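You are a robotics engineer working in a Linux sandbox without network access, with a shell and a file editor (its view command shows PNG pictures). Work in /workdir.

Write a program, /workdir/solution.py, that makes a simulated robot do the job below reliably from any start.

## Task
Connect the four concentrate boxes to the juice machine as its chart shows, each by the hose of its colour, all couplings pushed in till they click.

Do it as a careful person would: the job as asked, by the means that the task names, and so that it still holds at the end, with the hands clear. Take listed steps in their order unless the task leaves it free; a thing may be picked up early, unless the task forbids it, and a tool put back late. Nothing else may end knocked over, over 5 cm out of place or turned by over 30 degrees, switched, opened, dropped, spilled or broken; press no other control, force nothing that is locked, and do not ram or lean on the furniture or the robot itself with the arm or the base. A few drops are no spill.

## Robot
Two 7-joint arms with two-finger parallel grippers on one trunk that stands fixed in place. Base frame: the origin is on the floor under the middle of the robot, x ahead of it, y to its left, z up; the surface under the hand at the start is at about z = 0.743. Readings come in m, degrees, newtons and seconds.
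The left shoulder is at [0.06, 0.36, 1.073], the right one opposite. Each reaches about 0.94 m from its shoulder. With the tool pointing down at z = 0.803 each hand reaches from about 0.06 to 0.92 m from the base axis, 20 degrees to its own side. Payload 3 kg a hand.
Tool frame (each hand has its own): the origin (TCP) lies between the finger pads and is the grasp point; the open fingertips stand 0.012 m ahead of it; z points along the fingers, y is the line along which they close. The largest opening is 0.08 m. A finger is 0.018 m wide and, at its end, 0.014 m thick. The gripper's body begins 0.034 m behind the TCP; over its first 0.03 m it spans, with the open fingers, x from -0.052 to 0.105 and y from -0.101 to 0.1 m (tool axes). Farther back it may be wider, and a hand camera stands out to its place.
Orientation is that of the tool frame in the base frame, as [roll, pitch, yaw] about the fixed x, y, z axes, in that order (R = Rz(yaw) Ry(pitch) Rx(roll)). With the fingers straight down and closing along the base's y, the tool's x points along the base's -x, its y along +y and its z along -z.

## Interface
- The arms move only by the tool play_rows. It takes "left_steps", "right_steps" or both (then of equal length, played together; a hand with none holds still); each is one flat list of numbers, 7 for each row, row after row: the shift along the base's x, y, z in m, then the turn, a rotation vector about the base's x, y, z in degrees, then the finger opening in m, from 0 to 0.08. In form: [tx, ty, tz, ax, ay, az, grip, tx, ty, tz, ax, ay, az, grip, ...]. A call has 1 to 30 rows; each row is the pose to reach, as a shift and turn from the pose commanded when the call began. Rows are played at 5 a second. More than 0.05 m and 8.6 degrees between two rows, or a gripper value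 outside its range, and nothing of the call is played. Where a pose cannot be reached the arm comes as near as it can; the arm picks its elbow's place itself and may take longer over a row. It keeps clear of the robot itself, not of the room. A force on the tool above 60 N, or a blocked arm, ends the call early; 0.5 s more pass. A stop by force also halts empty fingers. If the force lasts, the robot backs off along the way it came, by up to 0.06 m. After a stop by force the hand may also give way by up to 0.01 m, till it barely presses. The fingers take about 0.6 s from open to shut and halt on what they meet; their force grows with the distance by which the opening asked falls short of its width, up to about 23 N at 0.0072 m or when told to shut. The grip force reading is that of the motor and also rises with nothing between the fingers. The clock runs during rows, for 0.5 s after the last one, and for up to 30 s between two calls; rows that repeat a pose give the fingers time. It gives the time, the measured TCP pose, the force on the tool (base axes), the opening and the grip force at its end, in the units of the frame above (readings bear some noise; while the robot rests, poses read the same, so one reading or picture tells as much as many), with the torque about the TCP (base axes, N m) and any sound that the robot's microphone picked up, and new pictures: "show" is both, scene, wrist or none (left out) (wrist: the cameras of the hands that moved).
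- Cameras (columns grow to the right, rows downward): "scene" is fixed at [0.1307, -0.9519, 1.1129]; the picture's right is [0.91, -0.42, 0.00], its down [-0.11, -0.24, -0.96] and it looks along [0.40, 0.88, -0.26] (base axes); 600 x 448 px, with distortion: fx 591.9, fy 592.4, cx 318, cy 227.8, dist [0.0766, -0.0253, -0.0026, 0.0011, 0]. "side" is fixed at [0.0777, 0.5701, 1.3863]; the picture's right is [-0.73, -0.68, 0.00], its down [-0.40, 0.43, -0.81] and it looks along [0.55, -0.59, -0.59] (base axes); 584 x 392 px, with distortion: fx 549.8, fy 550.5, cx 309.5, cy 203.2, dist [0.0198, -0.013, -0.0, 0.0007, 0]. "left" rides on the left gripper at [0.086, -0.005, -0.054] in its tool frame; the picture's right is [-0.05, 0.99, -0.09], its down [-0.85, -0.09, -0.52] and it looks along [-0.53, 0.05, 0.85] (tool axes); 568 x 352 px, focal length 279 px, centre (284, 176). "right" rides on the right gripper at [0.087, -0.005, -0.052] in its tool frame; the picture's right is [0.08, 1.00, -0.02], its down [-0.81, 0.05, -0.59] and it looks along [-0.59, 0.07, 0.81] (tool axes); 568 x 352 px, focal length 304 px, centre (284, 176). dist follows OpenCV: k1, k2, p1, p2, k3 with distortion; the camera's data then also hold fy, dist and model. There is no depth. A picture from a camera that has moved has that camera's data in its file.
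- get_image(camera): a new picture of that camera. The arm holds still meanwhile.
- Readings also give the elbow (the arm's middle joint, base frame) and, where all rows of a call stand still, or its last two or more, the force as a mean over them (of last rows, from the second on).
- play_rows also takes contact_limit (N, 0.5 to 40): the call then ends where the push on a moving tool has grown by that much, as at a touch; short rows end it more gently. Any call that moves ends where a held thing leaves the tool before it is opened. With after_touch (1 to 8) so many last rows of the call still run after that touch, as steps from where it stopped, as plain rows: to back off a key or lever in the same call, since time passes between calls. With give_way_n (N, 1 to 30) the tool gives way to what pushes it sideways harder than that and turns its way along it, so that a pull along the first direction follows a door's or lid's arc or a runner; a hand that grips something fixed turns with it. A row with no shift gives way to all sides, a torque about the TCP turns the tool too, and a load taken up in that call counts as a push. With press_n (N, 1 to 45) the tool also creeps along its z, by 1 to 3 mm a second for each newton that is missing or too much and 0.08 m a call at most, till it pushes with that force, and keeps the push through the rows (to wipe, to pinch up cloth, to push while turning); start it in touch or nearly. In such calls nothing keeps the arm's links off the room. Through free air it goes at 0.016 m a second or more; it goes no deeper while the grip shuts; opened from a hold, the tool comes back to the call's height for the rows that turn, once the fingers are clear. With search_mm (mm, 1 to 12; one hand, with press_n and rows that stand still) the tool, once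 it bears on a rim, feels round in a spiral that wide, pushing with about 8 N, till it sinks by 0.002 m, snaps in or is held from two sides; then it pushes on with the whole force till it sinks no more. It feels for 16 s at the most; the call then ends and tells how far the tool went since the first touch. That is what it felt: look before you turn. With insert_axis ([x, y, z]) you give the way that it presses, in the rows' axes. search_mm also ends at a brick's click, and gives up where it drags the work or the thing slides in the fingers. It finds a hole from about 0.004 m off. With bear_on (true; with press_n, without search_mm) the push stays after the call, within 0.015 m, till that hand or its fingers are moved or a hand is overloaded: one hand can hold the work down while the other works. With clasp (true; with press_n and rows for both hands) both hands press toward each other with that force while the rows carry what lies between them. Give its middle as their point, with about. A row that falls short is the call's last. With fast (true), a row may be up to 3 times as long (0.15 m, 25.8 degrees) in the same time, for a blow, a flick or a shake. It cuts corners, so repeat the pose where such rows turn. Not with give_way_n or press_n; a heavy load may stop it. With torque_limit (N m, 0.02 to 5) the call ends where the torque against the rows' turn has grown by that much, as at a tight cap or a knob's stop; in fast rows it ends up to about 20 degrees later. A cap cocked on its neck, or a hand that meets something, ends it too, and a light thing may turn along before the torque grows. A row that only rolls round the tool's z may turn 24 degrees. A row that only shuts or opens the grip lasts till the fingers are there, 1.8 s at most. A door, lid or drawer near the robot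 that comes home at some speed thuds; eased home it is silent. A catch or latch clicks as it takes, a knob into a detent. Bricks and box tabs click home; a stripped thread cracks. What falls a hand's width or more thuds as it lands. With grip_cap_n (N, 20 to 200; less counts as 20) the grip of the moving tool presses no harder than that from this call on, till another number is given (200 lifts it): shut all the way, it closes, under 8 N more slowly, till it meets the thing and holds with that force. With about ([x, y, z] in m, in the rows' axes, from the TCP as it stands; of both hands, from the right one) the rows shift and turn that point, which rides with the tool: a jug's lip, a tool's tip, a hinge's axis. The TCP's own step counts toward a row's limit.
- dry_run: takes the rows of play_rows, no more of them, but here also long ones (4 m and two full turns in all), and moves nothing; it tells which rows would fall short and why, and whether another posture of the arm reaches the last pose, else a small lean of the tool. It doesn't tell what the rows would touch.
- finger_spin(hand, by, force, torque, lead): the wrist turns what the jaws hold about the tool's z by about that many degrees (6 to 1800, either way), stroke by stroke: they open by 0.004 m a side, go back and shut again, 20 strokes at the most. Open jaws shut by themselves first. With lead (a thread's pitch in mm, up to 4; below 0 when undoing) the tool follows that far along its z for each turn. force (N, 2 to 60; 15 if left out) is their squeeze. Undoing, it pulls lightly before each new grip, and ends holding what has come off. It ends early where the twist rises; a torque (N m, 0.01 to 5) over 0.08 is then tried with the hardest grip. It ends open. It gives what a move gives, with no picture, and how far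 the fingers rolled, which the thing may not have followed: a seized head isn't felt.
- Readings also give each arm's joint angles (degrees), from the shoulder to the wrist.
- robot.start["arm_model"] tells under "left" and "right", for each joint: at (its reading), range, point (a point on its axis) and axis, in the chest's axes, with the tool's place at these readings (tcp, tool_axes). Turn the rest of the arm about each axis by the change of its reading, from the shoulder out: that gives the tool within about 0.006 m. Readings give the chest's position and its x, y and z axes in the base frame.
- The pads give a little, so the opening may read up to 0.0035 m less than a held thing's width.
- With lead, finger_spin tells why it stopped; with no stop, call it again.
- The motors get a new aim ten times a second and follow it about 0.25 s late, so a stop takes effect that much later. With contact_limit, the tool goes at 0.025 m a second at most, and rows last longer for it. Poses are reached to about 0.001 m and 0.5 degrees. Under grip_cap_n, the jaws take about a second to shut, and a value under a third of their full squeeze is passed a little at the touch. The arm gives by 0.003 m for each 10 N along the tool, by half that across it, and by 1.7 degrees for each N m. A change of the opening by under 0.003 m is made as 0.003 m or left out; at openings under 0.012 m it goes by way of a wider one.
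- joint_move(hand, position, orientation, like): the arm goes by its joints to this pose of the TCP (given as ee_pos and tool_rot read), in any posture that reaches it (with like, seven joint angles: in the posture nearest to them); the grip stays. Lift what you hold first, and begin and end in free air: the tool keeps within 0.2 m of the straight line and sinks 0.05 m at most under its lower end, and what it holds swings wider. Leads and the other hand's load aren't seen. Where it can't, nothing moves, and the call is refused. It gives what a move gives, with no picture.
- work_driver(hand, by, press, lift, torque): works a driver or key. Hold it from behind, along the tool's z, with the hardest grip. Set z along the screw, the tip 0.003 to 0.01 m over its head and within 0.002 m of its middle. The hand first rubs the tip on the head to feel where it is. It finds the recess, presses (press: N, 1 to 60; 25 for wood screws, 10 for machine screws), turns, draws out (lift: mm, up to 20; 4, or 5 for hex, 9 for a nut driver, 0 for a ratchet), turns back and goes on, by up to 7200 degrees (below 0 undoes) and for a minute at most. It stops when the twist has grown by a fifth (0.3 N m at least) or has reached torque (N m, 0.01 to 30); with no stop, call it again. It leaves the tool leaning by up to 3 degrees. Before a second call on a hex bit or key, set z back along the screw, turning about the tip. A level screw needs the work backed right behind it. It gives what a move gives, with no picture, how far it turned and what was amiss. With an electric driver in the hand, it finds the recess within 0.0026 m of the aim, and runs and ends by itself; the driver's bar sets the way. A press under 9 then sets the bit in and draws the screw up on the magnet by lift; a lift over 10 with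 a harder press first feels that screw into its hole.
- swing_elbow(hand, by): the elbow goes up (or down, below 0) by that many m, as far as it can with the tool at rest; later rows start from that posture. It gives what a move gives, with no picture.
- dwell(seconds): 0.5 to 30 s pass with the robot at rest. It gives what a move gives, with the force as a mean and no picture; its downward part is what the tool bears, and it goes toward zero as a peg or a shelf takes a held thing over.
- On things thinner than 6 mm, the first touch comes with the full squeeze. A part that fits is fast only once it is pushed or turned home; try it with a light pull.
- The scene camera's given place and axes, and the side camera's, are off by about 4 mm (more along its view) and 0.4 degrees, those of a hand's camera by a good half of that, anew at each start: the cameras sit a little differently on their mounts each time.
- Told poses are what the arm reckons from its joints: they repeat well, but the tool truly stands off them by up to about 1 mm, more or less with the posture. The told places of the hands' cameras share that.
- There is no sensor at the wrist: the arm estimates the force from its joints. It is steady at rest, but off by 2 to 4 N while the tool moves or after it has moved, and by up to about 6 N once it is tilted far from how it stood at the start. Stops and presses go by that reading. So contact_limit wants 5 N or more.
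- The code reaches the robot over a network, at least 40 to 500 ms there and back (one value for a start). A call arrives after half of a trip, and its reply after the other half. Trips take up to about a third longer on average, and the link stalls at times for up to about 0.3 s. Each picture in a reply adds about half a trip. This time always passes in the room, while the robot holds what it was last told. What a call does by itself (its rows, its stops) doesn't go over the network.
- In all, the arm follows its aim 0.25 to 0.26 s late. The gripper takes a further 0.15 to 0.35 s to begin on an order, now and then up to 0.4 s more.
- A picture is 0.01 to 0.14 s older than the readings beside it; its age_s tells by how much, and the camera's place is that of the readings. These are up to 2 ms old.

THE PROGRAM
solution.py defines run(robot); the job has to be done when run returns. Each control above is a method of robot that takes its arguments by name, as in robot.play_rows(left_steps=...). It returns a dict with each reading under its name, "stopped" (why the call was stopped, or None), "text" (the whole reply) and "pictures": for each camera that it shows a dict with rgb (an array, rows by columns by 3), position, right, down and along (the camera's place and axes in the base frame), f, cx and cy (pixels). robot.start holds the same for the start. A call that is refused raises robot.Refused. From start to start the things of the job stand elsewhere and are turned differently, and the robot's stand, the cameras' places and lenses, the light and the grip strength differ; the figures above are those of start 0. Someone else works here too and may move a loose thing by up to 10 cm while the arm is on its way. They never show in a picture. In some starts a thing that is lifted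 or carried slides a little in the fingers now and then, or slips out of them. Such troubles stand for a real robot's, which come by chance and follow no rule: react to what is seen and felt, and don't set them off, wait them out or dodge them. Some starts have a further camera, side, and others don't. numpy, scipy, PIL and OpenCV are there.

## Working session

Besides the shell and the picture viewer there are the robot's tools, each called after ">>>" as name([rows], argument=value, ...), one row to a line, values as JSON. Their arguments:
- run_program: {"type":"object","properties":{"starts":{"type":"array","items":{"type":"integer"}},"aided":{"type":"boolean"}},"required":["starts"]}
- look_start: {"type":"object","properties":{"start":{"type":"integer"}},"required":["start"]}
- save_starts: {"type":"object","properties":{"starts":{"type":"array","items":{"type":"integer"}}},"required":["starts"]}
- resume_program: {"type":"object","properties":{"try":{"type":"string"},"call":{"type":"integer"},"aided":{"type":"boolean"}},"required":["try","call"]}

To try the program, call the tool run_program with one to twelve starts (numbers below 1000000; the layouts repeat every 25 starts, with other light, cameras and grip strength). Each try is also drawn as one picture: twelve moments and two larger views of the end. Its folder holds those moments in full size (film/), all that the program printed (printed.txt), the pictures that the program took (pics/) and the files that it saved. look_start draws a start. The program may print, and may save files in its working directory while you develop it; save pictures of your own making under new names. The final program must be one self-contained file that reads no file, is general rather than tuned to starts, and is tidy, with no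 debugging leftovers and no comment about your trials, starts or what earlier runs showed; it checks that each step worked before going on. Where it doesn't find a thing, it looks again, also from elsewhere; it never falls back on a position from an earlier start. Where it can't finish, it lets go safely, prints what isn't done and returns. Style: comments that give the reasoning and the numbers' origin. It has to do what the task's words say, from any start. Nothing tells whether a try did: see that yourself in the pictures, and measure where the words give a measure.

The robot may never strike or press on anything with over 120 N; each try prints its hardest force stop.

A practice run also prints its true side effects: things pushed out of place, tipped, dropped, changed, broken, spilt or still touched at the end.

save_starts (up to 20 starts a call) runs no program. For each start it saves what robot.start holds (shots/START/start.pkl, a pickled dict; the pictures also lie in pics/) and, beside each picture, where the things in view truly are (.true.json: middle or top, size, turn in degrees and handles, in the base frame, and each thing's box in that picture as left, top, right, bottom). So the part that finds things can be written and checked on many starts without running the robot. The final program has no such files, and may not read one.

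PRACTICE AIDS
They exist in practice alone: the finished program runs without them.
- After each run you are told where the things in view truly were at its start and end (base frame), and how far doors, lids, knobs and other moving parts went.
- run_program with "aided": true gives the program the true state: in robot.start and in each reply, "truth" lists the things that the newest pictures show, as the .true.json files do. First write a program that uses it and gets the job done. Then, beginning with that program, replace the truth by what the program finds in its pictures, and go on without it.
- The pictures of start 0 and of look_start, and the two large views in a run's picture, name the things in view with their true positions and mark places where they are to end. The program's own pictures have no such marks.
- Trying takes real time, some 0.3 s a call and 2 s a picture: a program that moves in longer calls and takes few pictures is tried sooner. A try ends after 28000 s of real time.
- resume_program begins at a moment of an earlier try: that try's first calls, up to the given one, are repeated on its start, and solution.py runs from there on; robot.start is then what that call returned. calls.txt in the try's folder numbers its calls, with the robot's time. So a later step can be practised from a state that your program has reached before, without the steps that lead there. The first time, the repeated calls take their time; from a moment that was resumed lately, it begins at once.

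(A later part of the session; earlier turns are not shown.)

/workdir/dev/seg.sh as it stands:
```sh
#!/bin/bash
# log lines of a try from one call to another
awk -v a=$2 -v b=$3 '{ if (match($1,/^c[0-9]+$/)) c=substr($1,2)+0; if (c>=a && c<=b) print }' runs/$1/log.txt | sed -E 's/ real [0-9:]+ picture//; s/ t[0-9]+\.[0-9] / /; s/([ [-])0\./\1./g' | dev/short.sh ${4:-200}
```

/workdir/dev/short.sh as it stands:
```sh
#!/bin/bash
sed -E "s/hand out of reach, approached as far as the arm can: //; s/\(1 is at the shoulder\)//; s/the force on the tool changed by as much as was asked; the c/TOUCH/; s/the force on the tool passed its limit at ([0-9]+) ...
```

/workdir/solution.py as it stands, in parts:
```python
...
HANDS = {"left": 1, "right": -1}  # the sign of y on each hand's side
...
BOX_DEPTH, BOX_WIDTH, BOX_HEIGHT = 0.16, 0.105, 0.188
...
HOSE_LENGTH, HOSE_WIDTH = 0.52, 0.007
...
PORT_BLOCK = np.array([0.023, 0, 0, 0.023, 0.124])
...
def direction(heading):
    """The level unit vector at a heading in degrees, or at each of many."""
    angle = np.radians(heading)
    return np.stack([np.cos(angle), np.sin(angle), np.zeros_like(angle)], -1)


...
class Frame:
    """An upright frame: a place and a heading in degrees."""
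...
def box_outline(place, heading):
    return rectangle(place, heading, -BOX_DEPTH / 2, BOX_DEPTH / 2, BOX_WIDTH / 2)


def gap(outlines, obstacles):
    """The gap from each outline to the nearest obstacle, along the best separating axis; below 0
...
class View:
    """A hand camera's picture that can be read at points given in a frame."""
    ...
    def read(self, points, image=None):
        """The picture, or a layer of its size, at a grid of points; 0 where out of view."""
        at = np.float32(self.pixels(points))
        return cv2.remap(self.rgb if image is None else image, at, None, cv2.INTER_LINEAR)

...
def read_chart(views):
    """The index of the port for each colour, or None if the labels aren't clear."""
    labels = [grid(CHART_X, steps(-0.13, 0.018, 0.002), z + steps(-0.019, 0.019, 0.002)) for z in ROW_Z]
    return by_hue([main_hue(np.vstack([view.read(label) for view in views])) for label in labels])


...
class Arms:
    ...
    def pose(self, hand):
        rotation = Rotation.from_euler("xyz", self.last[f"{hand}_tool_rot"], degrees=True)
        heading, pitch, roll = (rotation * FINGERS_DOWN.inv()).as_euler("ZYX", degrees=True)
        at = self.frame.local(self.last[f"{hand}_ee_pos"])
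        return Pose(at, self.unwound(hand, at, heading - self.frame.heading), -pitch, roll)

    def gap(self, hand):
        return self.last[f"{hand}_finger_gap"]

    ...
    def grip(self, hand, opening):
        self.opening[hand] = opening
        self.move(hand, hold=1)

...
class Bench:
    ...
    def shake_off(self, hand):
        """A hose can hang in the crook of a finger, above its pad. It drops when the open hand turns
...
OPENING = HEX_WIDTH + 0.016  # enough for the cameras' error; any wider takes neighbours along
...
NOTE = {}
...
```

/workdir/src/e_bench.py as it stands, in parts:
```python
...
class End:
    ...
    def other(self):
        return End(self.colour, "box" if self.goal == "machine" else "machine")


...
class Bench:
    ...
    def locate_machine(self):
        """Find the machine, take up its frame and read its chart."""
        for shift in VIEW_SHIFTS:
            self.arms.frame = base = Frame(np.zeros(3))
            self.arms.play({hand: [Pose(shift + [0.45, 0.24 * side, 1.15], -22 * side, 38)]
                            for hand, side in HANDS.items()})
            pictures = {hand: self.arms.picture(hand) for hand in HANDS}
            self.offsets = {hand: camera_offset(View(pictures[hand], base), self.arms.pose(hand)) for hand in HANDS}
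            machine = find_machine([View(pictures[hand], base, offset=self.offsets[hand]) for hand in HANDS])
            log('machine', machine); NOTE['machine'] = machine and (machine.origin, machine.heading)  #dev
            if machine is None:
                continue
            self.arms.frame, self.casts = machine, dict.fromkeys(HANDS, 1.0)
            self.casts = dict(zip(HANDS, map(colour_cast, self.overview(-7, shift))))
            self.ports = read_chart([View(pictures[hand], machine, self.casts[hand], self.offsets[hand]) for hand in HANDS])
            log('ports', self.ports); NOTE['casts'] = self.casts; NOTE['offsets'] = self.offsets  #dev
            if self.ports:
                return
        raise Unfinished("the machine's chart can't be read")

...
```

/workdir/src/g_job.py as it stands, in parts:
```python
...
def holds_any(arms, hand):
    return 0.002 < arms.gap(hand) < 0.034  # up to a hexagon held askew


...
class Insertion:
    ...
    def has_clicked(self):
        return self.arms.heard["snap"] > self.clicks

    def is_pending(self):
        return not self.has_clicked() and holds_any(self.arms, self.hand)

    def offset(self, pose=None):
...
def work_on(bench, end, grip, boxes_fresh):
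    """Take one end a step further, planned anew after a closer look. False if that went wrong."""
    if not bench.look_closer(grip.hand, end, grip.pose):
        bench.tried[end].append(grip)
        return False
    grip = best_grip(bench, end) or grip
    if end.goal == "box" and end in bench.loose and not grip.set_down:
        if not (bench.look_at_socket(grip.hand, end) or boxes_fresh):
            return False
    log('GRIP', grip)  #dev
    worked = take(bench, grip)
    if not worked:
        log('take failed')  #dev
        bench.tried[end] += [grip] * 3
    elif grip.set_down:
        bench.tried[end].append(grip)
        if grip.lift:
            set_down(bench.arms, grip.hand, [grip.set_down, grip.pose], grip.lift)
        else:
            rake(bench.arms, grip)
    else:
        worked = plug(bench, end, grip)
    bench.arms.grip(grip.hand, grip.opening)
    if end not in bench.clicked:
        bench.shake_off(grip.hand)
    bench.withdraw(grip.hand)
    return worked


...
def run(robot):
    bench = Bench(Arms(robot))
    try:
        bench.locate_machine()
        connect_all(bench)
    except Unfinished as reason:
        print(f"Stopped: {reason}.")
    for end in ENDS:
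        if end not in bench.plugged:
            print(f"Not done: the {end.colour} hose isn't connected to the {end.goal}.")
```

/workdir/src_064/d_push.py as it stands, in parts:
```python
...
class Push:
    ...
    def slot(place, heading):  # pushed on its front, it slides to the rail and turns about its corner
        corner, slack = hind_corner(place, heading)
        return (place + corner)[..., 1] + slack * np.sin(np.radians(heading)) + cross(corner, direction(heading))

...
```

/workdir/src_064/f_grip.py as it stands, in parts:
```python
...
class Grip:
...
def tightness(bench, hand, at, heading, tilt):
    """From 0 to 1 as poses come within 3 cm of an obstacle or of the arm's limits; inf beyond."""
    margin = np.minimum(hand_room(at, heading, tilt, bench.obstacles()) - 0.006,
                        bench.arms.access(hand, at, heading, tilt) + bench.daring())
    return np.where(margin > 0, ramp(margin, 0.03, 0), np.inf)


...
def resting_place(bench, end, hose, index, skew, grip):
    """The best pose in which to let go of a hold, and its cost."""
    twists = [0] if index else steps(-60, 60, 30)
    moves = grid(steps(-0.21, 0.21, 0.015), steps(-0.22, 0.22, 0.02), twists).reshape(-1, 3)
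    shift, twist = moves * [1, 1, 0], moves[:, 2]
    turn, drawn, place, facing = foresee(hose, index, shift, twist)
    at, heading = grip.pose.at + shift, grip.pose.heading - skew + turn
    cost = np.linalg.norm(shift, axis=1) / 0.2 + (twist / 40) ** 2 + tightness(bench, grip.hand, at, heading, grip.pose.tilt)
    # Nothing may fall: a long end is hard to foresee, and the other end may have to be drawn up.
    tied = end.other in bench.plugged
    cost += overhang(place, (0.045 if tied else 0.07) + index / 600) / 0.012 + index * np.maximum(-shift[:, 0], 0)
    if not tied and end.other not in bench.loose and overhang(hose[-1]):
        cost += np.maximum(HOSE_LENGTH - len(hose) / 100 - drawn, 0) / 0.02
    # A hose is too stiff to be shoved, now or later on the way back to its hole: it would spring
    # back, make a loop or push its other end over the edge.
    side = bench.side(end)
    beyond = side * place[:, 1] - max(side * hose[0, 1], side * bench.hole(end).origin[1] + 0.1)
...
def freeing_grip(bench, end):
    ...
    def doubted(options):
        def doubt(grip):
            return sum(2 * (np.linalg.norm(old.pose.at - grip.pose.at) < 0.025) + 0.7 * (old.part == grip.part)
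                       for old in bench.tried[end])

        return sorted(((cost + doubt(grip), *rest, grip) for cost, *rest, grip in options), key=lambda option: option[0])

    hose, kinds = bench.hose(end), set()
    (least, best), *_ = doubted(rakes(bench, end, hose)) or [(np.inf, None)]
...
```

View /workdir/view/a.png

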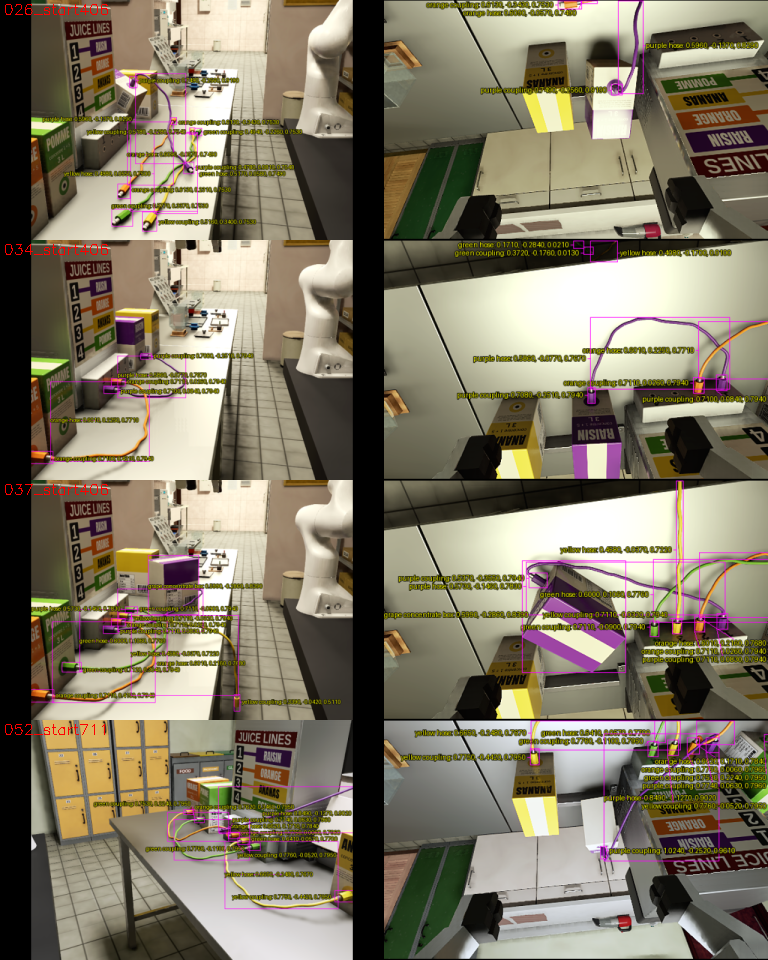

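```bash
cd /workdir && dev/seg.sh 067_start2022 0 20 110; cat src/b_see.py
```

```text
 c1 l [-.1018 -.0848 .0144] -15 25 -0 F [-2.1,.4,1.6] g .0 J -15 -9 11 45 {cl11} 
 c2 l [-.1204 -.0766 .0849] -15 1 0 F [3.6,-1.0,-.6] g .0 J 0 0 46 29 {cl11} TOUCH 
 c3 l [-.1185 -.0752 .0926] -15 1 0 F [4.6,2.1,-3.1] g .0 J 0 0 46 29 {cl7} TOUCH 
NOTE hooked
 c4 l [-.0795 -.0772 .0763] -15 1 0 F [-1.2,1.3,2.0] g .0 J 0 0 50 27 {cl11} 
 c5 l [-.1298 -.0763 .1301] -15 0 0 F [-2.1,.9,1.2] g .0 J 0 0 50 30 {cl11} 
 c6 l [-.1304 -.0772 .1299] -35 -0 0 F [-2.5,-.2,2.3] g .0799 J 4 -3 51 12 {cl11} 
 c7 l [-.1302 -.0767 .1296] -15 -0 -0 F [-1.1,.3,3.7] g .0799 J 1 0 51 30 {cl11} 
 c8 l [-.1301 -.0769 .3107] -15 -0 0 F [-3.1,-1.1,1.1] g .0799 J 1 0 71 30 {cl9} 
 c9 l [-.2813 .2745 .4353] 0 -7 -0 F [-.6,-1.6,4.8] g .0799 J -9 -1 84 26 
 c9 r [-.2813 -.2652 .4369] -0 -7 -0 F [.8,.2,.2] g .0801 J -13 -5 86 11 
 c10 p001_left
 c11 p002_right
 c12 l [-.2617 .2751 .476 ] -0 17 0 F [.9,-.9,1.1] g .0799 J -3 -11 66 30 
 c12 r [-.2627 -.2644 .4751] 0 17 -0 F [-1.5,.5,-.3] g .0801 J -11 -12 65 14 
 c13 p003_left
 c14 p004_right
# ------------------------------------------------------------------------------------ seeing

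SURE_COUPLING = 0.62  # the match of a bare piece of hose stays below this


class View:
    """A hand camera's picture that can be read at points given in a frame."""

    def __init__(self, picture, frame, cast=1.0, offset=0.0):
        self.axes = np.array([picture["right"], picture["down"], picture["along"]]) @ frame.axes.T
        self.position = frame.local(picture["position"]) - offset * self.axes[0]
        # The told centre counts from the picture's corner, indices from the first pixel's middle.
        self.focal, self.centre = picture["f"], np.array([picture["cx"], picture["cy"]]) - 0.5
        rgb = np.asarray(picture["rgb"], np.float32)
        # The colour cast is divided out, less so near 255, where clipping has already removed it.
        self.rgb = np.float32(rgb / (cast + (1 - cast) * (rgb / 255) ** 12))
        self.layers = colour_layers(self.rgb)

    def pixels(self, points):
        seen = (np.asarray(points) - self.position) @ self.axes.T
        return seen[..., :2] / np.maximum(seen[..., 2:], 1e-3) * self.focal + self.centre

    def read(self, points, image=None):
        """The picture, or a layer of its size, at a grid of points; 0 where out of view."""
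        at = np.float32(self.pixels(points))
        return cv2.remap(self.rgb if image is None else image, at, None, cv2.INTER_LINEAR)

    def distance(self, points):
        """How far points are; 10 m more outside the picture or in its last quarter, where the
        fingers are."""
        share = self.pixels(points) / self.rgb.shape[1::-1]
        hidden = ((share < 0) | (share > [1, 0.75])).any(-1)
        return np.linalg.norm(points - self.position, axis=-1) + 10 * hidden

    def blank(self, corners, keep=None):
        """Take a convex thing out of the colour layers, or out of all but one."""
        pixels = np.clip(self.pixels(corners.reshape(-1, 3)), -20000, 20000)
        for colour in self.layers.keys() - {keep}:
            cv2.fillConvexPoly(self.layers[colour], cv2.convexHull(np.int32(pixels)), 0)


def nearest_view(views, point):
    return min(views, key=lambda view: np.linalg.norm(view.position - point))


def paint_at(views, colours, points):
    """How clearly a grid of points has one of these colours, each in the nearest view of it."""
    nearest = np.argmin([view.distance(points) for view in views], 0)
    return np.choose(nearest, [view.read(points, sum(view.layers[name] for name in colours)) for view in views])


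def colour_layers(rgb):
    """For each colour, from 0 to 1, how clearly each pixel has it."""
    hue, saturation, value = cv2.split(cv2.cvtColor(rgb, cv2.COLOR_RGB2HSV))
    vivid = ramp(saturation, 0.08, 0.33) * ramp(saturation * value, 15, 40)
    # Floor tiles and bare cardboard are faintly warm, so warm colours have to be stronger.
    warm = ramp(saturation, 0.12, 0.42) * ramp(saturation * value, 35, 65) * (hue > 10) * (hue < 75)
    # Bright light shifts orange toward yellow, so the border between them rises with it.
    yellow = ramp(hue - 8.5 * ramp(value, 120, 220), 33, 39)
    layers = (warm * (1 - yellow), warm * yellow,
              vivid * (hue >= 75) * (hue < 150), vivid * (hue > 250) * (hue < 320))
    return dict(zip(COLOURS, np.float32(layers)))


def colour_cast(view):
    """A camera's colour cast, from the grey steel of the table."""
    table = view.read(grid(steps(-0.32, -0.08, 0.004), steps(-0.55, 0.55, 0.004), 0))
    high, low = table.max(2), table.min(2)
    grey = table[(low > 0.6 * high) & (high > 60) & (high < 235)]
    return np.median(grey / grey.mean(1, keepdims=True), 0) if len(grey) else 1.0


def main_hue(rgb):
    """The hue of a patch's paint; lettering covers less than half of it."""
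    hue, saturation, value = cv2.split(cv2.cvtColor(rgb, cv2.COLOR_RGB2HSV))
    purity = saturation * value / (value + 40)
    return np.median(hue[purity >= np.median(purity)])


def by_hue(hues):
    """Which of four hues is each colour's, by their order; None unless they are four distinct ones."""
    if len(hues) != len(COLOURS) or np.diff(np.sort(hues)).min() < 8:
        return None
    return dict(zip(COLOURS, np.argsort(hues)))


def match(image, template, mask=None):
    """Normalised correlation of a template at each place where it lies wholly in the image."""
    mask = None if mask is None else np.uint8(mask)
    score = cv2.matchTemplate(image, np.float32(template), cv2.TM_CCOEFF_NORMED, mask=mask)
    return np.where(np.abs(score) <= 1, score, 0)


def cover(image, template):
    """The image's mean under a template, at the same places as match."""
    return cv2.matchTemplate(image, np.float32(template / template.sum()), cv2.TM_CCORR)


def peaks(score, cells_apart, least):
    return np.argwhere((score == ndimage.maximum_filter(score, int(cells_apart))) & (score > least))


def distinct(fits, apart):
    """Of (score, frame) pairs, best first, those that don't lie near a better one."""
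    kept = []
    for score, frame in sorted(fits, key=lambda fit: -fit[0]):
        if all(np.linalg.norm(frame.origin - other.origin) > apart for _, other in kept):
            kept.append((score, frame))
    return kept


def best_of(fits):
    """The frame of the best of some (score, frame) pairs; None if there are none."""
    return max(fits, key=lambda fit: fit[0], default=(0, None))[1]


def padded(offsets, span):
    """The range that a template of this span covers when shifted by each of the offsets."""
    return offsets[0] + span[0] + (span[1] - span[0]) * np.arange(len(offsets) + len(span) - 1)


def camera_offset(view, pose):
    """How far too much to the right a camera's place is told: as far as its own black fingertips,
    wide open with their middles 45.5 mm from the TCP, seem to be off, beyond their usual -0.8 mm."""
    step = 0.00025
    y, shifts = steps(-0.063, 0.063, step), steps(-0.007, 0.007, step)
    tips = grid(0.009, padded(shifts, y), steps(0, 0.008, step))
    rgb = view.read(pose.at + tips @ pose.rotation.as_matrix().T)
    brightness = np.log(rgb.max(2) + 5).mean(1, keepdims=True)
    off_finger = np.abs(np.abs(y[:, None]) - 0.0455)
    score = match(brightness, ramp(off_finger, 0.004, 0.006), off_finger < 0.009)
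    log('offset', shifts[score.argmax()], score.max())  #dev
    return shifts[score.argmax()] + 0.0008 if score.max() > 0.45 else 0.0


def fit_chart(views, guess, turns, xs, y_reach, z_reach, step):
    """Machine frames near a guess in which the chart's pattern of ink fits, with their scores."""
    y, z = steps(-0.14, 0.14, step), steps(0.133, 0.359, step)
    Y, Z = np.meshgrid(y, z, indexing="ij")
    off_row = np.min([np.abs(Z - row) for row in ROW_Z], 0)
    off_number, off_label = np.abs(Y - 0.1105), np.abs(Y + 0.056)
    ink = (off_row < 0.0225) & ((off_number < 0.0215) | (off_label < 0.078))
    ink |= (off_row < 0.005) & (np.abs(Y) < 0.13) | (Z > 0.356)  # joining lines, heading
    lettering = (off_row < 0.019) & ((off_number < 0.015) | (off_label < 0.052))
    ys, zs = steps(-y_reach, y_reach, step), steps(-z_reach, z_reach, step)
    paleness = [view.rgb.min(2) for view in views]  # every ink is dark in some channel
    for turn, x in itertools.product(turns, xs):
        frame = Frame(guess.origin, guess.heading + turn)
        plane = frame.world(grid(CHART_X + x, padded(ys, y), padded(zs, z)))
        scores = np.array([match(view.read(plane, pale), ~ink, ~lettering)
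                           for view, pale in zip(views, paleness)])
        # The cameras disagree on heights by up to 1 cm, so each fits its own.
        score, height = scores.max(2).mean(0), zs[scores.argmax(2)].mean(0)
        best = score.argmax()
        yield score[best], Frame(frame.world([x, ys[best], height[best]]), frame.heading)


def find_machine(views):
    """The machine's frame, or None if its chart isn't seen."""
    ahead = Frame(np.array([0.78, 0.0, 0.743]))  # within reach, at the told height of the table
    rough = best_of(fit_chart(views, ahead, steps(-30, 30, 6), steps(-0.24, 0.24, 0.012), 0.6, 0.03, 0.005))
    fine = fit_chart(views, rough, steps(-5, 5, 0.5), steps(-0.012, 0.012, 0.002), 0.012, 0.012, 0.0015)
    return best_of(fit for fit in fine if fit[0] > 0.55)


def read_chart(views):
    """The index of the port for each colour, or None if the labels aren't clear."""
    labels = [grid(CHART_X, steps(-0.13, 0.018, 0.002), z + steps(-0.019, 0.019, 0.002)) for z in ROW_Z]
    return by_hue([main_hue(np.vstack([view.read(label) for view in views])) for label in labels])


def fit_boxes(view, guess, turns, reach, step):
    """Frames near a guess in which a box's top, coloured with a white tape along it, fits."""
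    x, y = steps(-0.088, 0.088, step), steps(-0.06, 0.06, step)
    X, Y = np.meshgrid(x, y, indexing="ij")
    top, middle = (np.abs(X) < BOX_DEPTH / 2) & (np.abs(Y) < BOX_WIDTH / 2), np.abs(Y) < 0.021
    shifts = steps(-reach, reach, step)
    # The light comes from above, so a top is paler than the sides, but much brighter.
    value, paleness = view.rgb.max(2), view.rgb.min(2)
    paint = ramp(value - paleness, 10, 45) * value
    for turn in turns:
        frame = Frame(guess.origin, guess.heading + turn)
        plane = frame.world(grid(padded(shifts, x), padded(shifts, y), BOX_HEIGHT))
        painted, pale = view.read(plane, paint), view.read(plane, paleness)
        score = (match(painted, top & ~middle) + match(pale, top & middle, top | middle)) / 2
        score *= ramp(cover(painted, top & ~middle), 0, 80)
        for i, j in peaks(score, 0.1 / step, 0.45):
            yield score[i, j], Frame(frame.world([shifts[i], shifts[j], 0]), frame.heading)


def box_hue(view, box):
    """A number that orders boxes as their colours. Glare blurs the tops' orange and yellow, which
    the sides keep apart at 24 and 44 degrees; other hues there may be reflections."""
    x, y, _ = box.local(view.position)
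    across, band = steps(-0.045, 0.045, 0.003), steps(0.115, 0.175, 0.003)
    side = (grid(np.sign(x) * BOX_DEPTH / 2, across, band) if abs(x) > abs(y)
            else grid(across, np.sign(y) * BOX_WIDTH / 2, band))
    top = grid(across, [-0.045, -0.037, -0.03, 0.03, 0.037, 0.045], BOX_HEIGHT)
    top_hue, side_hue = (main_hue(view.read(box.world(patch))) for patch in (top, side))
    return max(top_hue, 60) + min(side_hue, 45)


def find_boxes(views):
    """By colour, the frame under each box's middle, with x from its socket to its back; None
    unless all four are seen."""
    rough = [fit for view in views
             for fit in fit_boxes(view, Frame(np.zeros(3)), steps(-90, 80, 10), 0.7, 0.008)]
    fine = [fit for _, guess in distinct(rough, 0.1)[:6]
            for fit in fit_boxes(nearest_view(views, guess.origin), guess, steps(-10, 10, 1), 0.018, 0.001)]
    # A box's ends look alike from above; the socket is in the one toward the table's front.
    boxes = [Frame(box.origin, wrap(box.heading, 180)) for score, box in distinct(fine, 0.1)[:4] if score > 0.6]
    order = by_hue([box_hue(nearest_view(views, box.origin), box) for box in boxes])
    log('boxes', ' | '.join('%.2f h%.0f %.3f %.3f %.0f' % (s, box_hue(nearest_view(views, b.origin), b), *b.origin[:2], wrap(b.heading, 180)) for s, b in sorted(distinct(fine, .1), key=lambda f: -f[1].origin[1])))  #dev
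    return order and {colour: boxes[index] for colour, index in order.items()}


def fit_couplings(view, colour, middle, headings, x_reach, y_reach, step, least=SURE_COUPLING):
    """Frames in a level area in which a coupling of a colour fits, with their scores. A
    coupling's frame lies in the middle of its hexagon and heads for the nipple."""
    span = steps(-0.042, 0.042, step)
    xs, ys = steps(-x_reach, x_reach, step), steps(-y_reach, y_reach, step)
    image = view.read(middle + grid(padded(xs, span), padded(ys, span), 0), view.layers[colour])
    scores = []
    for heading in headings:
        X, Y, _ = np.moveaxis(Frame(np.zeros(3), heading).local(grid(span, span, 0)), -1, 0)
        hexagon = ramp(HEX_LENGTH / 2 - np.abs(X), -step, step) * ramp(0.0102 - np.abs(Y), -step, step)
        # Behind the hexagon come 10 mm of bare ferrule, then the hose; the nipple is white.
        hose = (X < -0.025) * ramp(HOSE_WIDTH / 2 - np.abs(Y), -0.002, 0.002)
        near = (X > -0.04) & (X < 0.034) & (np.abs(Y) < np.where(np.abs(X) < 0.024, 0.017, 0.008))
        near &= (np.abs(X) > 0.015) | (np.abs(Y) > 0.004)  # the upper flat may glare white
        scores.append(match(image, hexagon + hose, near) * ramp(cover(image, hexagon * near), 0.1, 0.3))
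    best, which = np.max(scores, 0), np.argmax(scores, 0)
    for i, j in peaks(best, 0.03 / step, least):
        yield best[i, j], Frame(middle + [xs[i], ys[j], 0], headings[which[i, j]])


def find_socket(view, guess):
    """The socket near a guess, a pale ring of 23 mm round a dark hole, or None."""
    step = 0.0005
    span, ys, zs = (steps(-reach, reach, step) for reach in (0.014, 0.02, 0.012))
    radius = np.hypot(*np.meshgrid(span, span))
    ring = ramp(radius, 0.004, 0.006) * ramp(radius, 0.0125, 0.0105)
    face = view.read(guess.world(grid(0, padded(ys, span), padded(zs, span))), view.rgb.min(2))
    score = match(face, ring, radius < 0.014)
    log('socket %.2f' % score.max(), [(round(ys[i], 4), round(zs[j], 4)) for i, j in np.argwhere(score == score.max())])  #dev
    return best_of((score[i, j], Frame(guess.world([0, ys[i], 0]), guess.heading))
                   for i, j in peaks(score, len(ys), 0.55))


def filling(views, colour, hole):
    """How clearly a coupling of a colour stands out of a hole. Only the rear of its hexagon
    counts, since a socket has a halo of the same colour."""
    rear = hole.world(grid(steps(-0.028, -0.02, 0.002), steps(-0.024, 0.024, 0.002), 0))
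    return cover(paint_at(views, [colour], rear), np.ones((5, 7))).max()


def trace_hose(views, colour, coupling):
    """Points 1 cm apart from a coupling's middle along its hose, while that is seen on the table."""
    points = list(coupling.world(grid(-steps(0, 0.03, 0.01), 0, 0)))
    heading, unseen = coupling.heading + 180, 0
    turns, ahead = steps(-45, 45, 3), steps(0.006, 0.03, 0.003)
    # Other hoses hide a few cm of it at most.
    while len(points) < 100 * HOSE_LENGTH and unseen < 5 and not overhang(points[-1]):
        rays = points[-1] + direction(heading + turns)[:, None] * ahead[:, None]
        support = np.average(paint_at(views, [colour], rays), 1, 1 / ahead) - np.abs(turns) / 300
        unseen = 0 if support.max() > 0.2 else unseen + 1
        heading += 0 if unseen else turns[support.argmax()]
        sag = min(0.003, points[-1][2] - HEX_WIDTH / 2)  # from a hole down to the table
        points.append(points[-1] + 0.01 * direction(heading) - sag * UP)
    return np.array(points[:len(points) - unseen])
```

```bash
cd /workdir && dev/seg.sh 064_start2012 162 167 150; echo; dev/seg.sh 064_start2019 179 186 150; echo;  dev/seg.sh 064_start2015 136 141 150; echo; dev/seg.sh 064_start2020 196 215 130 | grep -v '^coupl\|depth'; grep '^boxes' runs/064_start2020/log.txt | sed -n 3,4p
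```

```text
 c162 r [-.0589 -.4336 .057 ] 0 30 0 F [.5,-2.3,-.1] g .0173 J 26 24 -21 -38 {cl11} 
 c163 r [-.0317 -.4346 .0568] 0 30 0 F [3.3,-1.8,-1.8] g .0173 J 22 26 -16 -38 {cl7} TOUCH 
 c164 r [-.0289 -.4344 .0562] 0 31 0 F [-3.1,-1.1,-1.1] g .0173 J 22 25 -18 -38 
 depth [ .0141 .0001 -.0003] False slack .0004
 c165 r [-.026 -.4324 .0569] -1 30 0 F [-2.8,-1.6,-3.9] g .017 J 21 27 -17 -37 OVER85 ['heard: snap']
 depth [.017 .0021 .0004] True slack .0004
plug yellow/box CLICK
 c166 r [-.0261 -.4324 .0569] -1 30 0 F [6.1,-2.1,-3.2] g .017 J 21 27 -17 -37 
 c167 r [-.026 -.4322 .057 ] -1 30 0 F [1.8,-2.5,-1.0] g .034 J 21 27 -17 -37 

 c179 l [-.0577 .0298 .062 ] 0 30 0 F [.3,-.1,-.7] g .02 J -19 -14 8 49 {cl11} 
 c180 l [-.0377 .0264 .062 ] -1 30 -0 F [.8,-5.4,-3.2] g .0198 J -17 -14 10 46 {cl7} TOUCH 
 c181 l [-.0342 .0263 .0647] 2 27 -4 F [-10.3,3.0,.0] g .0198 J -11 -11 12 43 {pr18,se6} ['went: [.0031,-.0001,.0028]']
 depth [ .0088 -.0032 .0082] False slack .0000
 c182 l [-.0347 .0254 .0619] 1 30 0 F [-10.6,4.9,1.9] g .0198 J -18 -13 11 47 
 depth [ .0083 -.0041 .0054] False slack .0052
 c183 l [-.0359 .0245 .0707] 2 30 -1 F [-.5,-1.4,1.4] g .0108 J -18 -13 12 48 {pr18,se6} OVER87 ['went: [-.0014,-.0008,.0089]']
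 depth [ .0071 -.005 .0142] False slack .0000
 c184 l [-.0332 .0228 .0712] 2 30 -0 F [-6.9,.8,15.4] g .0048 J -18 -13 12 48 MISS .009 
 depth [ .0098 -.0067 .0147] False slack .0052
 c185 l [-.031 .0219 .071 ] 2 31 0 F [-9.1,1.0,29.6] g .0048 J -19 -13 13 49 MISS .008 
 depth [ .012 -.0076 .0145] False slack .0052
 c186 p033_left
NOTE regrip

 c136 l [-.0384 .3989 .0559] -3 30 0 F [-.8,-2.9,-.6] g .0171 J 0 11 -6 -10 {cl7} TOUCH 
 c137 l [-.0304 .3949 .0575] -3 28 -0 F [-3.6,-1.5,.4] g .0171 J 0 11 -2 -9 {pr18,se6} SANK; the comm ['went: [.0074,-.0033,.0012]']
 depth [ .0158 -.0036 .001 ] False slack .0000
 c138 l [-.0307 .3942 .0562] -2 30 -0 F [-12.2,-1.4,3.4] g .0171 J 0 11 -5 -8 
 depth [ .0156 -.0043 -.0003] False slack .0000
 c139 l [-.0291 .394 .056 ] -2 30 0 F [-7.1,-1.2,2.6] g .0171 J -1 11 -6 -8 
 depth [ .0172 -.0044 -.0005] False slack .0000
 c140 l [-.026 .3928 .0562] 0 30 -0 F [-3.6,-1.8,4.5] g .0171 J -2 12 -5 -6 OVER60 ['heard: snap']
 depth [ .0203 -.0054 -.0003] True slack .0000
plug orange/box CLICK
 c141 l [-.028 .3925 .0562] 0 30 -1 F [1.2,.2,-.1] g .0171 J -2 12 -5 -6 

 c196 l [-.1618 .2472 .02 ] 89 30 -0 F [-1.0,-.6,3.8] g .0198 J -42 5 32 106 
NOTE raised4
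 c197 l [-.1033 .0871 .1002] 0 0 0 F [-1.8,3.4,-.2] g .0195 J -11 9 39 15 {cl11} 
 c198 l [-.0601 .087 .072 ] 0 30 -0 F [-2.7,1.8,-1.1] g .0192 J -20 8 -2 21 {cl11} 
 c199 l [-.0576 .0886 .061 ] 0 30 -0 F [-.6,1.0,-.4] g .0192 J -19 8 -1 20 {cl11} 
 c200 l [-.0414 .0867 .0605] -0 29 -0 F [-4.8,-.3,-1.2] g .018 J -18 8 0 20 {cl7} TOUCH 
 c201 l [-.0352 .0882 .0548] 2 29 -4 F [-11.2,-4.9,-1.1] g .0174 J -12 8 0 17 {pr18,se6} ['went: [.0059,.0025,-.0052]']
 c202 l [-.0348 .0876 .0545] 0 30 -0 F [-10.5,-3.6,-.7] g .0174 J -18 8 0 20 
 c203 l [-.0343 .0878 .056 ] -0 30 -0 F [-8.9,-4.0,-.9] g .0174 J -18 8 0 20 
 c204 l [-.0333 .0874 .0553] 0 30 0 F [-11.8,-3.0,-2.3] g .0174 J -19 8 0 20 
 c205 l [-.033 .0875 .0553] 0 30 -0 F [-7.9,-1.4,-3.0] g .0174 J -18 8 0 20 
 c206 l [-.0271 .0872 .0563] 0 31 0 F [5.7,-1.9,-3.9] g .0174 J -19 8 0 20 MISS .005 ['heard: snap']
plug purple/machine CLICK
 c207 l [-.0271 .0872 .0563] 0 31 0 F [2.4,-1.3,-1.6] g .0174 J -19 8 0 20 
 c208 l [-.0272 .0891 .057 ] 0 31 0 F [-3.9,2.1,-.7] g .0339 J -19 8 0 20 
 c209 l [-.0679 .0886 .0891] 0 31 -0 F [.1,.6,-1.7] g .0345 J -22 8 -2 21 {cl11} 
 c210 l [-.068 .0886 .0892] 0 31 -0 F [.0,.7,-1.6] g .0384 J -22 8 -2 21 
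 c211 l [-.1203 .0881 .3099] 1 0 -0 F [-2.0,-1.0,-.9] g .0384 J -17 5 62 18 {cl7} 
 c212 l [-.2811 .2748 .4372] -0 -7 0 F [-1.5,-3.2,.6] g .0798 J -22 -7 83 12 
 c212 r [-.2815 -.2643 .4369] 0 -7 -0 F [-.6,-2.3,-2.3] g .0801 J 6 1 84 13 
 c213 p038_left
 c214 p039_right
 filled .97* .00* .00 .01 1.00* .39* .83* 1.00*
NOTE unseen {orange/box}
 c215 l [-.2617 .2747 .4742] -0 17 0 F [-1.1,-.8,-2.7] g .0798 J -18 -15 62 16 
 c215 r [-.2612 -.2661 .4738] -0 17 -0 F [-.9,-1.0,-2.0] g .0801 J 7 -3 59 16 
boxes 0.89 h78 0.084 0.455 1 | 0.92 h132 0.084 0.250 1 | 0.95 h332 0.073 -0.231 0 | 0.89 h102 0.062 -0.446 11
boxes 0.91 h77 0.037 0.385 61 | 0.91 h134 0.080 0.238 4 | 0.95 h332 0.070 -0.238 1 | 0.88 h102 0.060 -0.446 11
```

```bash
cd /workdir && cat > /tmp/e.py <<'EOF'
import sys; sys.path.insert(0,'dev'); from ed import *
sub('src/g_job.py',
"""    if end not in bench.clicked:
        bench.shake_off(grip.hand)
""", """    bench.shake_off(grip.hand)
""",
"""        return not self.has_clicked() and holds_any(self.arms, self.hand)
""", """        \"\"\"Whether the coupling is still in the fingers, and not yet home.\"\"\"
        return not self.has_clicked() and HOSE_WIDTH < self.arms.gap(self.hand) < OPENING
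""")
EOF
python /tmp/e.py; cat dev/build.sh; cat src/d_push.py; dev/build.sh final; awk 'length>120{print FILENAME": "FNR": "length}' solution.py; awk 'length>110' solution.py | wc -l; python -m pyflakes solution.py; python -m pycodestyle --max-line-length=120 solution.py | head
```

```text
#!/bin/bash
# dev build: sources + logging tail (+ optional extra file); "final" strips the dev lines
cd /workdir
if [ "$1" = final ]; then
  cat src/[a-z]_*.py | grep -v '#dev$' | sed -e :a -e '/^\n*$/{$d;N;ba' -e '}' > solution.py
else
  cat src/[a-z]_*.py src/dev_tail.py $1 > solution.py
fi
python -m py_compile solution.py && wc -l solution.py; rm -rf __pycache__
# ------------------------------------------------------------------- planning pushes on boxes
# A box slides at 8 to 17 N and a coupling takes 15 to 40 N to click, so each box has to stand
# square against the rail. It is too wide to grip; the shut fingertips push it there.

# Tilt and height of the pushing tool: low, or else with the gripper's body above the boxes and
# only the fingers beside them. Any but the lowest push could tip a box over its long edge.
PUSH_STYLES = ((42, 0.08), (42, 0.11), (25, 0.178), (8, 0.172), (-34, 0.184))
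# The hand is always turned off the face's normal, so that one finger touches, with its corner. That
# holds by friction up to a slant of about 30 degrees; two fingers flat on a face chatter and skid.
PUSH_SKEWS, PUSH_SLANTS = (-60, -35, -18, 18, 35, 60), (-28, -15, 0, 15, 28)
PUSH_STEP, RUN_UP = 0.005, 3  # a push starts so many steps, twice the cameras' error, off the box
FRICTION_RADIUS = 0.095  # a box bears on its corners
LONGEST_SPAN = 0.465  # from port to socket; the hose is 0.52 m long and needs two bends


@dataclass
class Push:
    colour: str
    hand: str
    opening: float
    touch: np.ndarray
    path: list  # of tool poses, a step apart
    result: Frame
    effort: float


def slot_limits(port):
    """Between which y a box is in reach of its hose and has at least 2 cm of rail behind it."""
    outmost = RAIL_END_Y + BOX_WIDTH / 2 - 0.02
    return np.clip(PORT_Y[port] + np.array([-1, 1]) * LONGEST_SPAN, -outmost, outmost)


def dot(a, b):
    return (a * b).sum(-1)


def cross(a, b):
    return a[..., 0] * b[..., 1] - a[..., 1] * b[..., 0]


def turned(points, heading):
    return points[..., :1] * direction(heading) + points[..., 1:2] * direction(heading + 90)


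def hind_corner(place, heading):
    """From a box's middle to the corner that meets the rail or a foot first, and the slack left there."""
    corners = np.array([BOX_DEPTH * direction(heading) + BOX_WIDTH * direction(heading + side) for side in (90, -90)]) / 2
    x, y, _ = np.moveaxis(place + corners, -1, 0)
    slack = np.where(np.abs(y) < FOOT_END_Y, FOOT_X, RAIL_X) - x
    return np.where((slack[0] < slack[1])[..., None], *corners), slack.min(0)


def is_backed(place, heading, turn=2, play=0.005):
    """Whether a box stands square against the rail or a foot."""
    return (np.abs(heading) < turn) & (hind_corner(place, heading)[1] < play)


def held_back(shift, spin, corner, facing, touching):
    """What a wall that faces some way leaves of a box's motion: it holds the corner that touches it
    still, or lets it slip with a friction of 0.7 (35 degrees)."""
    lever, normal = np.cross(UP, corner) / FRICTION_RADIUS, direction(facing)
    speed = shift + np.cross(UP, corner) * spin[:, None]
    holding = lever * (dot(lever, speed) / (1 + dot(lever, lever)))[:, None] - speed
    way = direction(facing + np.clip(wrap(heading_of(holding) - facing), -35, 35))
    size = -dot(speed, normal) / (dot(way, normal) + dot(lever, normal) * dot(lever, way))
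    reaction = way * (np.maximum(size, 0) * touching)[:, None]
    return shift + reaction, spin + cross(corner, reaction) / FRICTION_RADIUS ** 2


def slide(box, contacts, forces):
    """Places and headings, step by step, of a box that is pushed slowly at each of some points in
    some direction (both in its own frame), and the share of the push that still moves it. It moves
    along the sum of the forces and turns by their torque over the square of the friction radius."""
    place, heading = np.tile(box.origin, (len(forces), 1)), np.full(len(forces), float(box.heading))
    track, outward = [(place, heading, np.ones(len(forces)))], np.copysign(90, box.origin[1])
    for _ in range(44):
        shift, arm = direction(heading + forces), turned(contacts, heading)
        spin = cross(arm, shift) / FRICTION_RADIUS ** 2
        # The inner rear corner may meet the machine's side.
        inner = (BOX_DEPTH * direction(heading) + BOX_WIDTH * direction(heading - outward)) / 2
        on_side = gap(rectangle(place + inner, 0, 0, 0, 0), [CABINET]) < 0.002
        shift, spin = held_back(shift, spin, inner, outward, on_side)
        # With the hind corner past the rail's end, that end meets the box's back, or nothing does.
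        corner, slack = hind_corner(place, heading)
        past = np.maximum(0, np.abs((place + corner)[:, 1]) - RAIL_END_Y + 0.012) * np.sign(place[:, 1])
        missed = past * heading > 0
        inset = (past * ~missed)[:, None] * direction(heading + 90)
        shift, spin = held_back(shift, spin, corner - inset, 180, (slack + inset[:, 0] < 0) & ~missed)
        ease = np.hypot(np.linalg.norm(shift, axis=1), spin * FRICTION_RADIUS)
        # A box wedges between both, and hooks behind the rail's end unless that corner comes forward.
        ease *= ~(on_side & (dot(shift + np.cross(UP, inner) * spin[:, None], direction(outward)) < -0.1))
        ease *= ~(missed & (slack < 0.007) & (shift[:, 0] - corner[:, 1] * spin > -0.3))
        scale = PUSH_STEP / np.maximum(np.linalg.norm(shift + np.cross(UP, arm) * spin[:, None], axis=1), 0.4)
        place, heading = place + shift * scale[:, None], heading + np.degrees(spin * scale)
        track.append((place, heading, ease))
    return map(np.array, zip(*track))


def work_left(colour, place, heading, others, ports):
    """About how many pushes a box still needs."""
    def slot(place, heading):  # pushed on its front, it slides to the rail and turns about its corner
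        corner, slack = hind_corner(place, heading)
        return (place + corner)[..., 1] + slack * np.sin(np.radians(heading)) + cross(corner, direction(heading))

    y = slot(place, heading)
    allowed = np.clip(np.copysign(np.maximum(np.abs(y), CABINET[4] + BOX_WIDTH / 2), y), *slot_limits(ports[colour]))
    astray = np.abs(y - allowed)
    done = is_backed(place, heading) & (astray < 0.005)
    for other in others:  # a box that still has to turn needs more room
        astray += np.maximum(0, BOX_WIDTH + np.abs(heading) / 3000 - np.abs(allowed - slot(other.origin, other.heading)))
    # Beyond 30 degrees a push on its front may no longer right it, and it takes several short pulls.
    return np.where(done, 0, 1.5 + np.abs(heading) / 30 + np.maximum(0, np.abs(heading) - 30) / 8 + astray / 0.03)


def good_pushes(arms, colour, boxes, ports, tried):
    """The most promising pushes on one box that keep box and hand clear of everything else."""
    faces, contacts, slants = [], [], []
    for face, share, slant in itertools.product((0, 90, -90, 180), (-1, -0.5, 0, 0.5, 1), PUSH_SLANTS):
        depth, width = (BOX_DEPTH, BOX_WIDTH) if face % 180 == 0 else (BOX_WIDTH, BOX_DEPTH)
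        contacts.append(turned(np.array([-depth / 2, share * (width / 2 - 0.018)]), face))
        faces.append(face)
        slants.append(slant)
    faces, contacts, slants = np.array(faces), np.array(contacts), np.array(slants)
    place, heading, ease = slide(boxes[colour], contacts, faces + slants)
    others = [box for name, box in boxes.items() if name != colour]
    obstacles = [box_outline(box.origin, box.heading) for box in others] + [CABINET]
    # Where there is no other way, a box may nudge its neighbour aside or glance off the machine.
    overlap = np.maximum.accumulate(np.maximum(0, 0.002 - gap(box_outline(place, heading), obstacles + [PORT_BLOCK])))
    # A slanted push would slip then.
    free = (ease > 0.5) & (overlap < np.where(np.abs(slants) > 20, 0.003, 0.035)) & (np.abs(heading) < 85)
    free &= (np.abs(place[..., 1]) < np.maximum(EDGE_Y - 0.065, np.abs(place[0, :, 1]) + 0.001))
    free &= place[..., 0] > np.minimum(-0.015, place[0, :, 0] - 0.015)  # the hoses lie further forward
    touch, facing = place + turned(contacts, heading), heading + faces
    # Where a wall takes part of the push, the finger has to lead by the arm's give, or it slips.
    touch += 0.012 * np.maximum.accumulate(ramp(ease, 1, 0))[..., None] * direction(facing)
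    travel = PUSH_STEP * np.arange(len(place))[:, None]
    # A push across a box could tip it over unless it is low, or short and off centre, where it turns it.
    across, nudge = np.abs(np.sin(np.radians(faces + slants))), (np.abs(contacts[:, 0]) > 0.02) & (travel < 0.052)
    toil = np.maximum.accumulate(ramp(ease, 0.65, 0.5))
    left = work_left(colour, place, heading, others, ports)
    hand = "left" if boxes[colour].origin[1] > 0 else "right"
    options = []
    for (tilt, height), skew in itertools.product(PUSH_STYLES, PUSH_SKEWS):
        aim, opening = facing + skew, 0.04 if height < OVER_BOXES else 0.004  # spread out past the lug
        at = touch - fingertip_lead(abs(tilt)) * direction(aim) + height * UP
        at += np.sign(skew) * (opening / 2 + 0.012) * direction(aim + 90)
        everything = obstacles + [box_outline(place, heading)] + [PORT_BLOCK] * (height < 0.1)
        if height < OVER_BOXES:
            clear = (hand_room(at, aim, tilt, everything) > 0.005) & (at[..., 0] < RAIL_X)
        else:
            clear = gap(rectangle(at, aim, -0.03 - tilt / 2500, 0.012, 0.02), obstacles) > 0.006
            clear &= tilt < 15 or gap(camera_outline(at, aim, tilt), everything) > 0  # leaning lowers it
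        clear &= (hand_room(at, aim, tilt, [CABINET]) > 0.012) & ((height * across < 0.085) | nudge)
        possible = np.logical_and.accumulate(free & clear & (arms.access(hand, at, aim, tilt) > 0))
        effort = 0.6 + 2 * travel + (slants / 42) ** 4 + abs(skew) / 300 + 5 * height + overlap / 0.025
        effort += toil * (1 + (slants / 15) ** 2) + 0.5 * (height > 0.1) * across
        # A box that turns less than foreseen mustn't come to lie flat on the fingers.
        effort += ramp(np.sign(skew) * (heading[0] - heading), abs(skew) - 15, abs(skew))
        effort += ramp(np.abs(place[..., 1]), RAIL_END_Y - 0.02, RAIL_END_Y + 0.04)
        for push in tried:  # if it could be made again, it has come to nothing
            effort += np.linalg.norm(touch[0] - push.touch, axis=1) < 0.012
            effort += np.linalg.norm(at[0] - push.path[RUN_UP].at, axis=1) < 0.012
        # Pushes shorter than the cameras' error might not touch at all.
        total = np.where(possible & ((travel > 0.012) | (left == 0)), left + effort, np.inf)
        options += [(total[end, k], k, end, at, aim, tilt, opening, effort[end, k])
                    for k, end in enumerate(total.argmin(0)) if np.isfinite(total[end, k])]
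    pushes = {}
    for _, k, end, at, aim, tilt, opening, effort in sorted(options, key=lambda option: option[0]):
        # One push for each face and sense of turning keeps the choice varied.
        kind = (faces[k], np.round((heading[end, k] - heading[0, k]) / 15), np.round(place[end, k, 1] / 0.025))
        if kind not in pushes and len(pushes) < 16:
            path = [Pose(at[i, k], aim[i, k], tilt) for i in range(end + 1)]
            path[:0] = [path[0].shifted(i * PUSH_STEP * direction(facing[0, k])) for i in range(-RUN_UP, 0)]
            pushes[kind] = Push(colour, hand, opening, touch[0, k], path, Frame(place[end, k], heading[end, k]), effort)
    return pushes.values()


def fingertip_lead(tilt):
    """How far the fingertips' front edge stands ahead of the TCP."""
    return 0.012 * np.sin(np.radians(tilt)) + 0.009 * np.cos(np.radians(tilt))


def plan_pushes(arms, boxes, movable, ports, tried):
    """A short series of pushes that backs the movable boxes, or gets nearest to it: a best-first search."""
    def plan(pushes, state):
        left = sum(work_left(colour, state[colour].origin, state[colour].heading,
                             [box for name, box in state.items() if name != colour], ports)
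                   for colour in movable)
        return 1.2 * left + sum(push.effort for push in pushes), left, pushes, state

    def cell(state):
        return tuple(np.round([[*state[colour].origin / 0.02, state[colour].heading / 10] for colour in movable]).flat)

    queue, visited = [plan([], boxes)], {}
    while queue and len(visited) < 80:
        queue.sort(key=lambda entry: entry[0])
        _, left, pushes, state = queue.pop(0)
        if left == 0:
            return pushes
        if cell(state) not in visited:
            visited[cell(state)] = (left + len(pushes) / 5 if pushes else np.inf, pushes)
            queue += [plan(pushes + [push], {**state, colour: push.result})
                      for colour in movable for push in good_pushes(arms, colour, state, ports, tried)]
    return min(visited.values(), key=lambda entry: entry[0])[1]


1680 solution.py
solution.py: 634: 122
solution.py: 697: 121
solution.py: 898: 124
solution.py: 1262: 125
solution.py: 1319: 121
41
python3.13: No module named pyflakes
python3.13: No module named pycodestyle
```

```bash
cd /workdir && cat > /tmp/e.py <<'EOF'
import sys; sys.path.insert(0,'dev'); from ed import *
sub('src/d_push.py',
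"""    corners = np.array([BOX_DEPTH * direction(heading) + BOX_WIDTH * direction(heading + side) for side in (90, -90)]) / 2
""",
"""    corners = np.array([rear_corner(heading, side) for side in (90, -90)])
""",
"""def hind_corner(place, heading):
""",
"""def rear_corner(heading, side):
    \"\"\"From a box's middle to its rear corner on the left (side 90) or right (-90).\"\"\"
    return (BOX_DEPTH * direction(heading) + BOX_WIDTH * direction(heading + side)) / 2


def hind_corner(place, heading):
""",
"""        inner = (BOX_DEPTH * direction(heading) + BOX_WIDTH * direction(heading - outward)) / 2
""", """        inner = rear_corner(heading, -outward)
""",
"""        astray += np.maximum(0, BOX_WIDTH + np.abs(heading) / 3000 - np.abs(allowed - slot(other.origin, other.heading)))
""",
"""        apart = np.abs(allowed - slot(other.origin, other.heading))
        astray += np.maximum(0, BOX_WIDTH + np.abs(heading) / 3000 - apart)
""",
"""            pushes[kind] = Push(colour, hand, opening, touch[0, k], path, Frame(place[end, k], heading[end, k]), effort)
""",
"""            result = Frame(place[end, k], heading[end, k])
            pushes[kind] = Push(colour, hand, opening, touch[0, k], path, result, effort)
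""",
"""    overlap = np.maximum.accumulate(np.maximum(0, 0.002 - gap(box_outline(place, heading), obstacles + [PORT_BLOCK])))
""",
"""    room = gap(box_outline(place, heading), obstacles + [PORT_BLOCK])
    overlap = np.maximum.accumulate(np.maximum(0, 0.002 - room))
""")
sub('src/e_bench.py',
"""            self.ports = read_chart([View(pictures[hand], machine, self.casts[hand], self.offsets[hand]) for hand in HANDS])
""",
"""            self.ports = read_chart([View(pictures[hand], machine, self.casts[hand], self.offsets[hand])
                                     for hand in HANDS])
""")
sub('src/f_grip.py',
"""    cost = np.linalg.norm(shift, axis=1) / 0.2 + (twist / 40) ** 2 + tightness(bench, grip.hand, at, heading, grip.pose.tilt)
""",
"""    cost = tightness(bench, grip.hand, at, heading, grip.pose.tilt)
    cost += np.linalg.norm(shift, axis=1) / 0.2 + (twist / 40) ** 2
""",
"""        return sorted(((cost + doubt(grip), *rest, grip) for cost, *rest, grip in options), key=lambda option: option[0])
""",
"""        return sorted(((cost + doubt(grip), *rest, grip) for cost, *rest, grip in options),
                      key=lambda option: option[0])
""")
sub('src/g_job.py',
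"""    except Unfinished as reason:
        print(f"Stopped: {reason}.")
""",
"""    except (Unfinished, robot.Refused) as reason:
        print(f"Stopped: {reason}.")
        for hand in HANDS:
            bench.arms.grip(hand, max(bench.arms.opening[hand], OPENING))
""")
EOF
python /tmp/e.py; dev/build.sh final; awk 'length>120{print FILENAME": "FNR": "length}' solution.py
python - <<'EOF'
import ast,re,collections
s=open('/workdir/solution.py').read(); t=ast.parse(s)
words=collections.Counter(re.findall(r'\w+',s))
for n in ast.walk(t):
    if isinstance(n,(ast.FunctionDef,ast.ClassDef)) and words[n.name]<2: print('unused',n.name)
    if isinstance(n,ast.FunctionDef):
        st={x.id for x in ast.walk(n) if isinstance(x,ast.Name) and isinstance(x.ctx,ast.Store)}|{a.arg for a in n.args.args}
        ld={x.id for x in ast.walk(n) if isinstance(x,ast.Name) and isinstance(x.ctx,ast.Load)}
        if st-ld-{'_','self'}: print(n.name,st-ld-{'_','self'})
for n in t.body:
    if isinstance(n,ast.Assign):
        for x in ast.walk(n.targets[0]):
            if isinstance(x,ast.Name) and words[x.id]<2: print('unused',x.id)
print(re.findall(r'\n\n\n\n|[ \t]+\n|log\(.{0,20}|NOTE|trace_[cp]',s))
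EOF
dev/build.sh; python dev/mock.py 052_start723 260 | tail -1; rm -rf src_068; cp -r src src_068
```

```text
1693 solution.py
['log(rgb.max(2) + 5).mean']
1769 solution.py
ok, cut off
```

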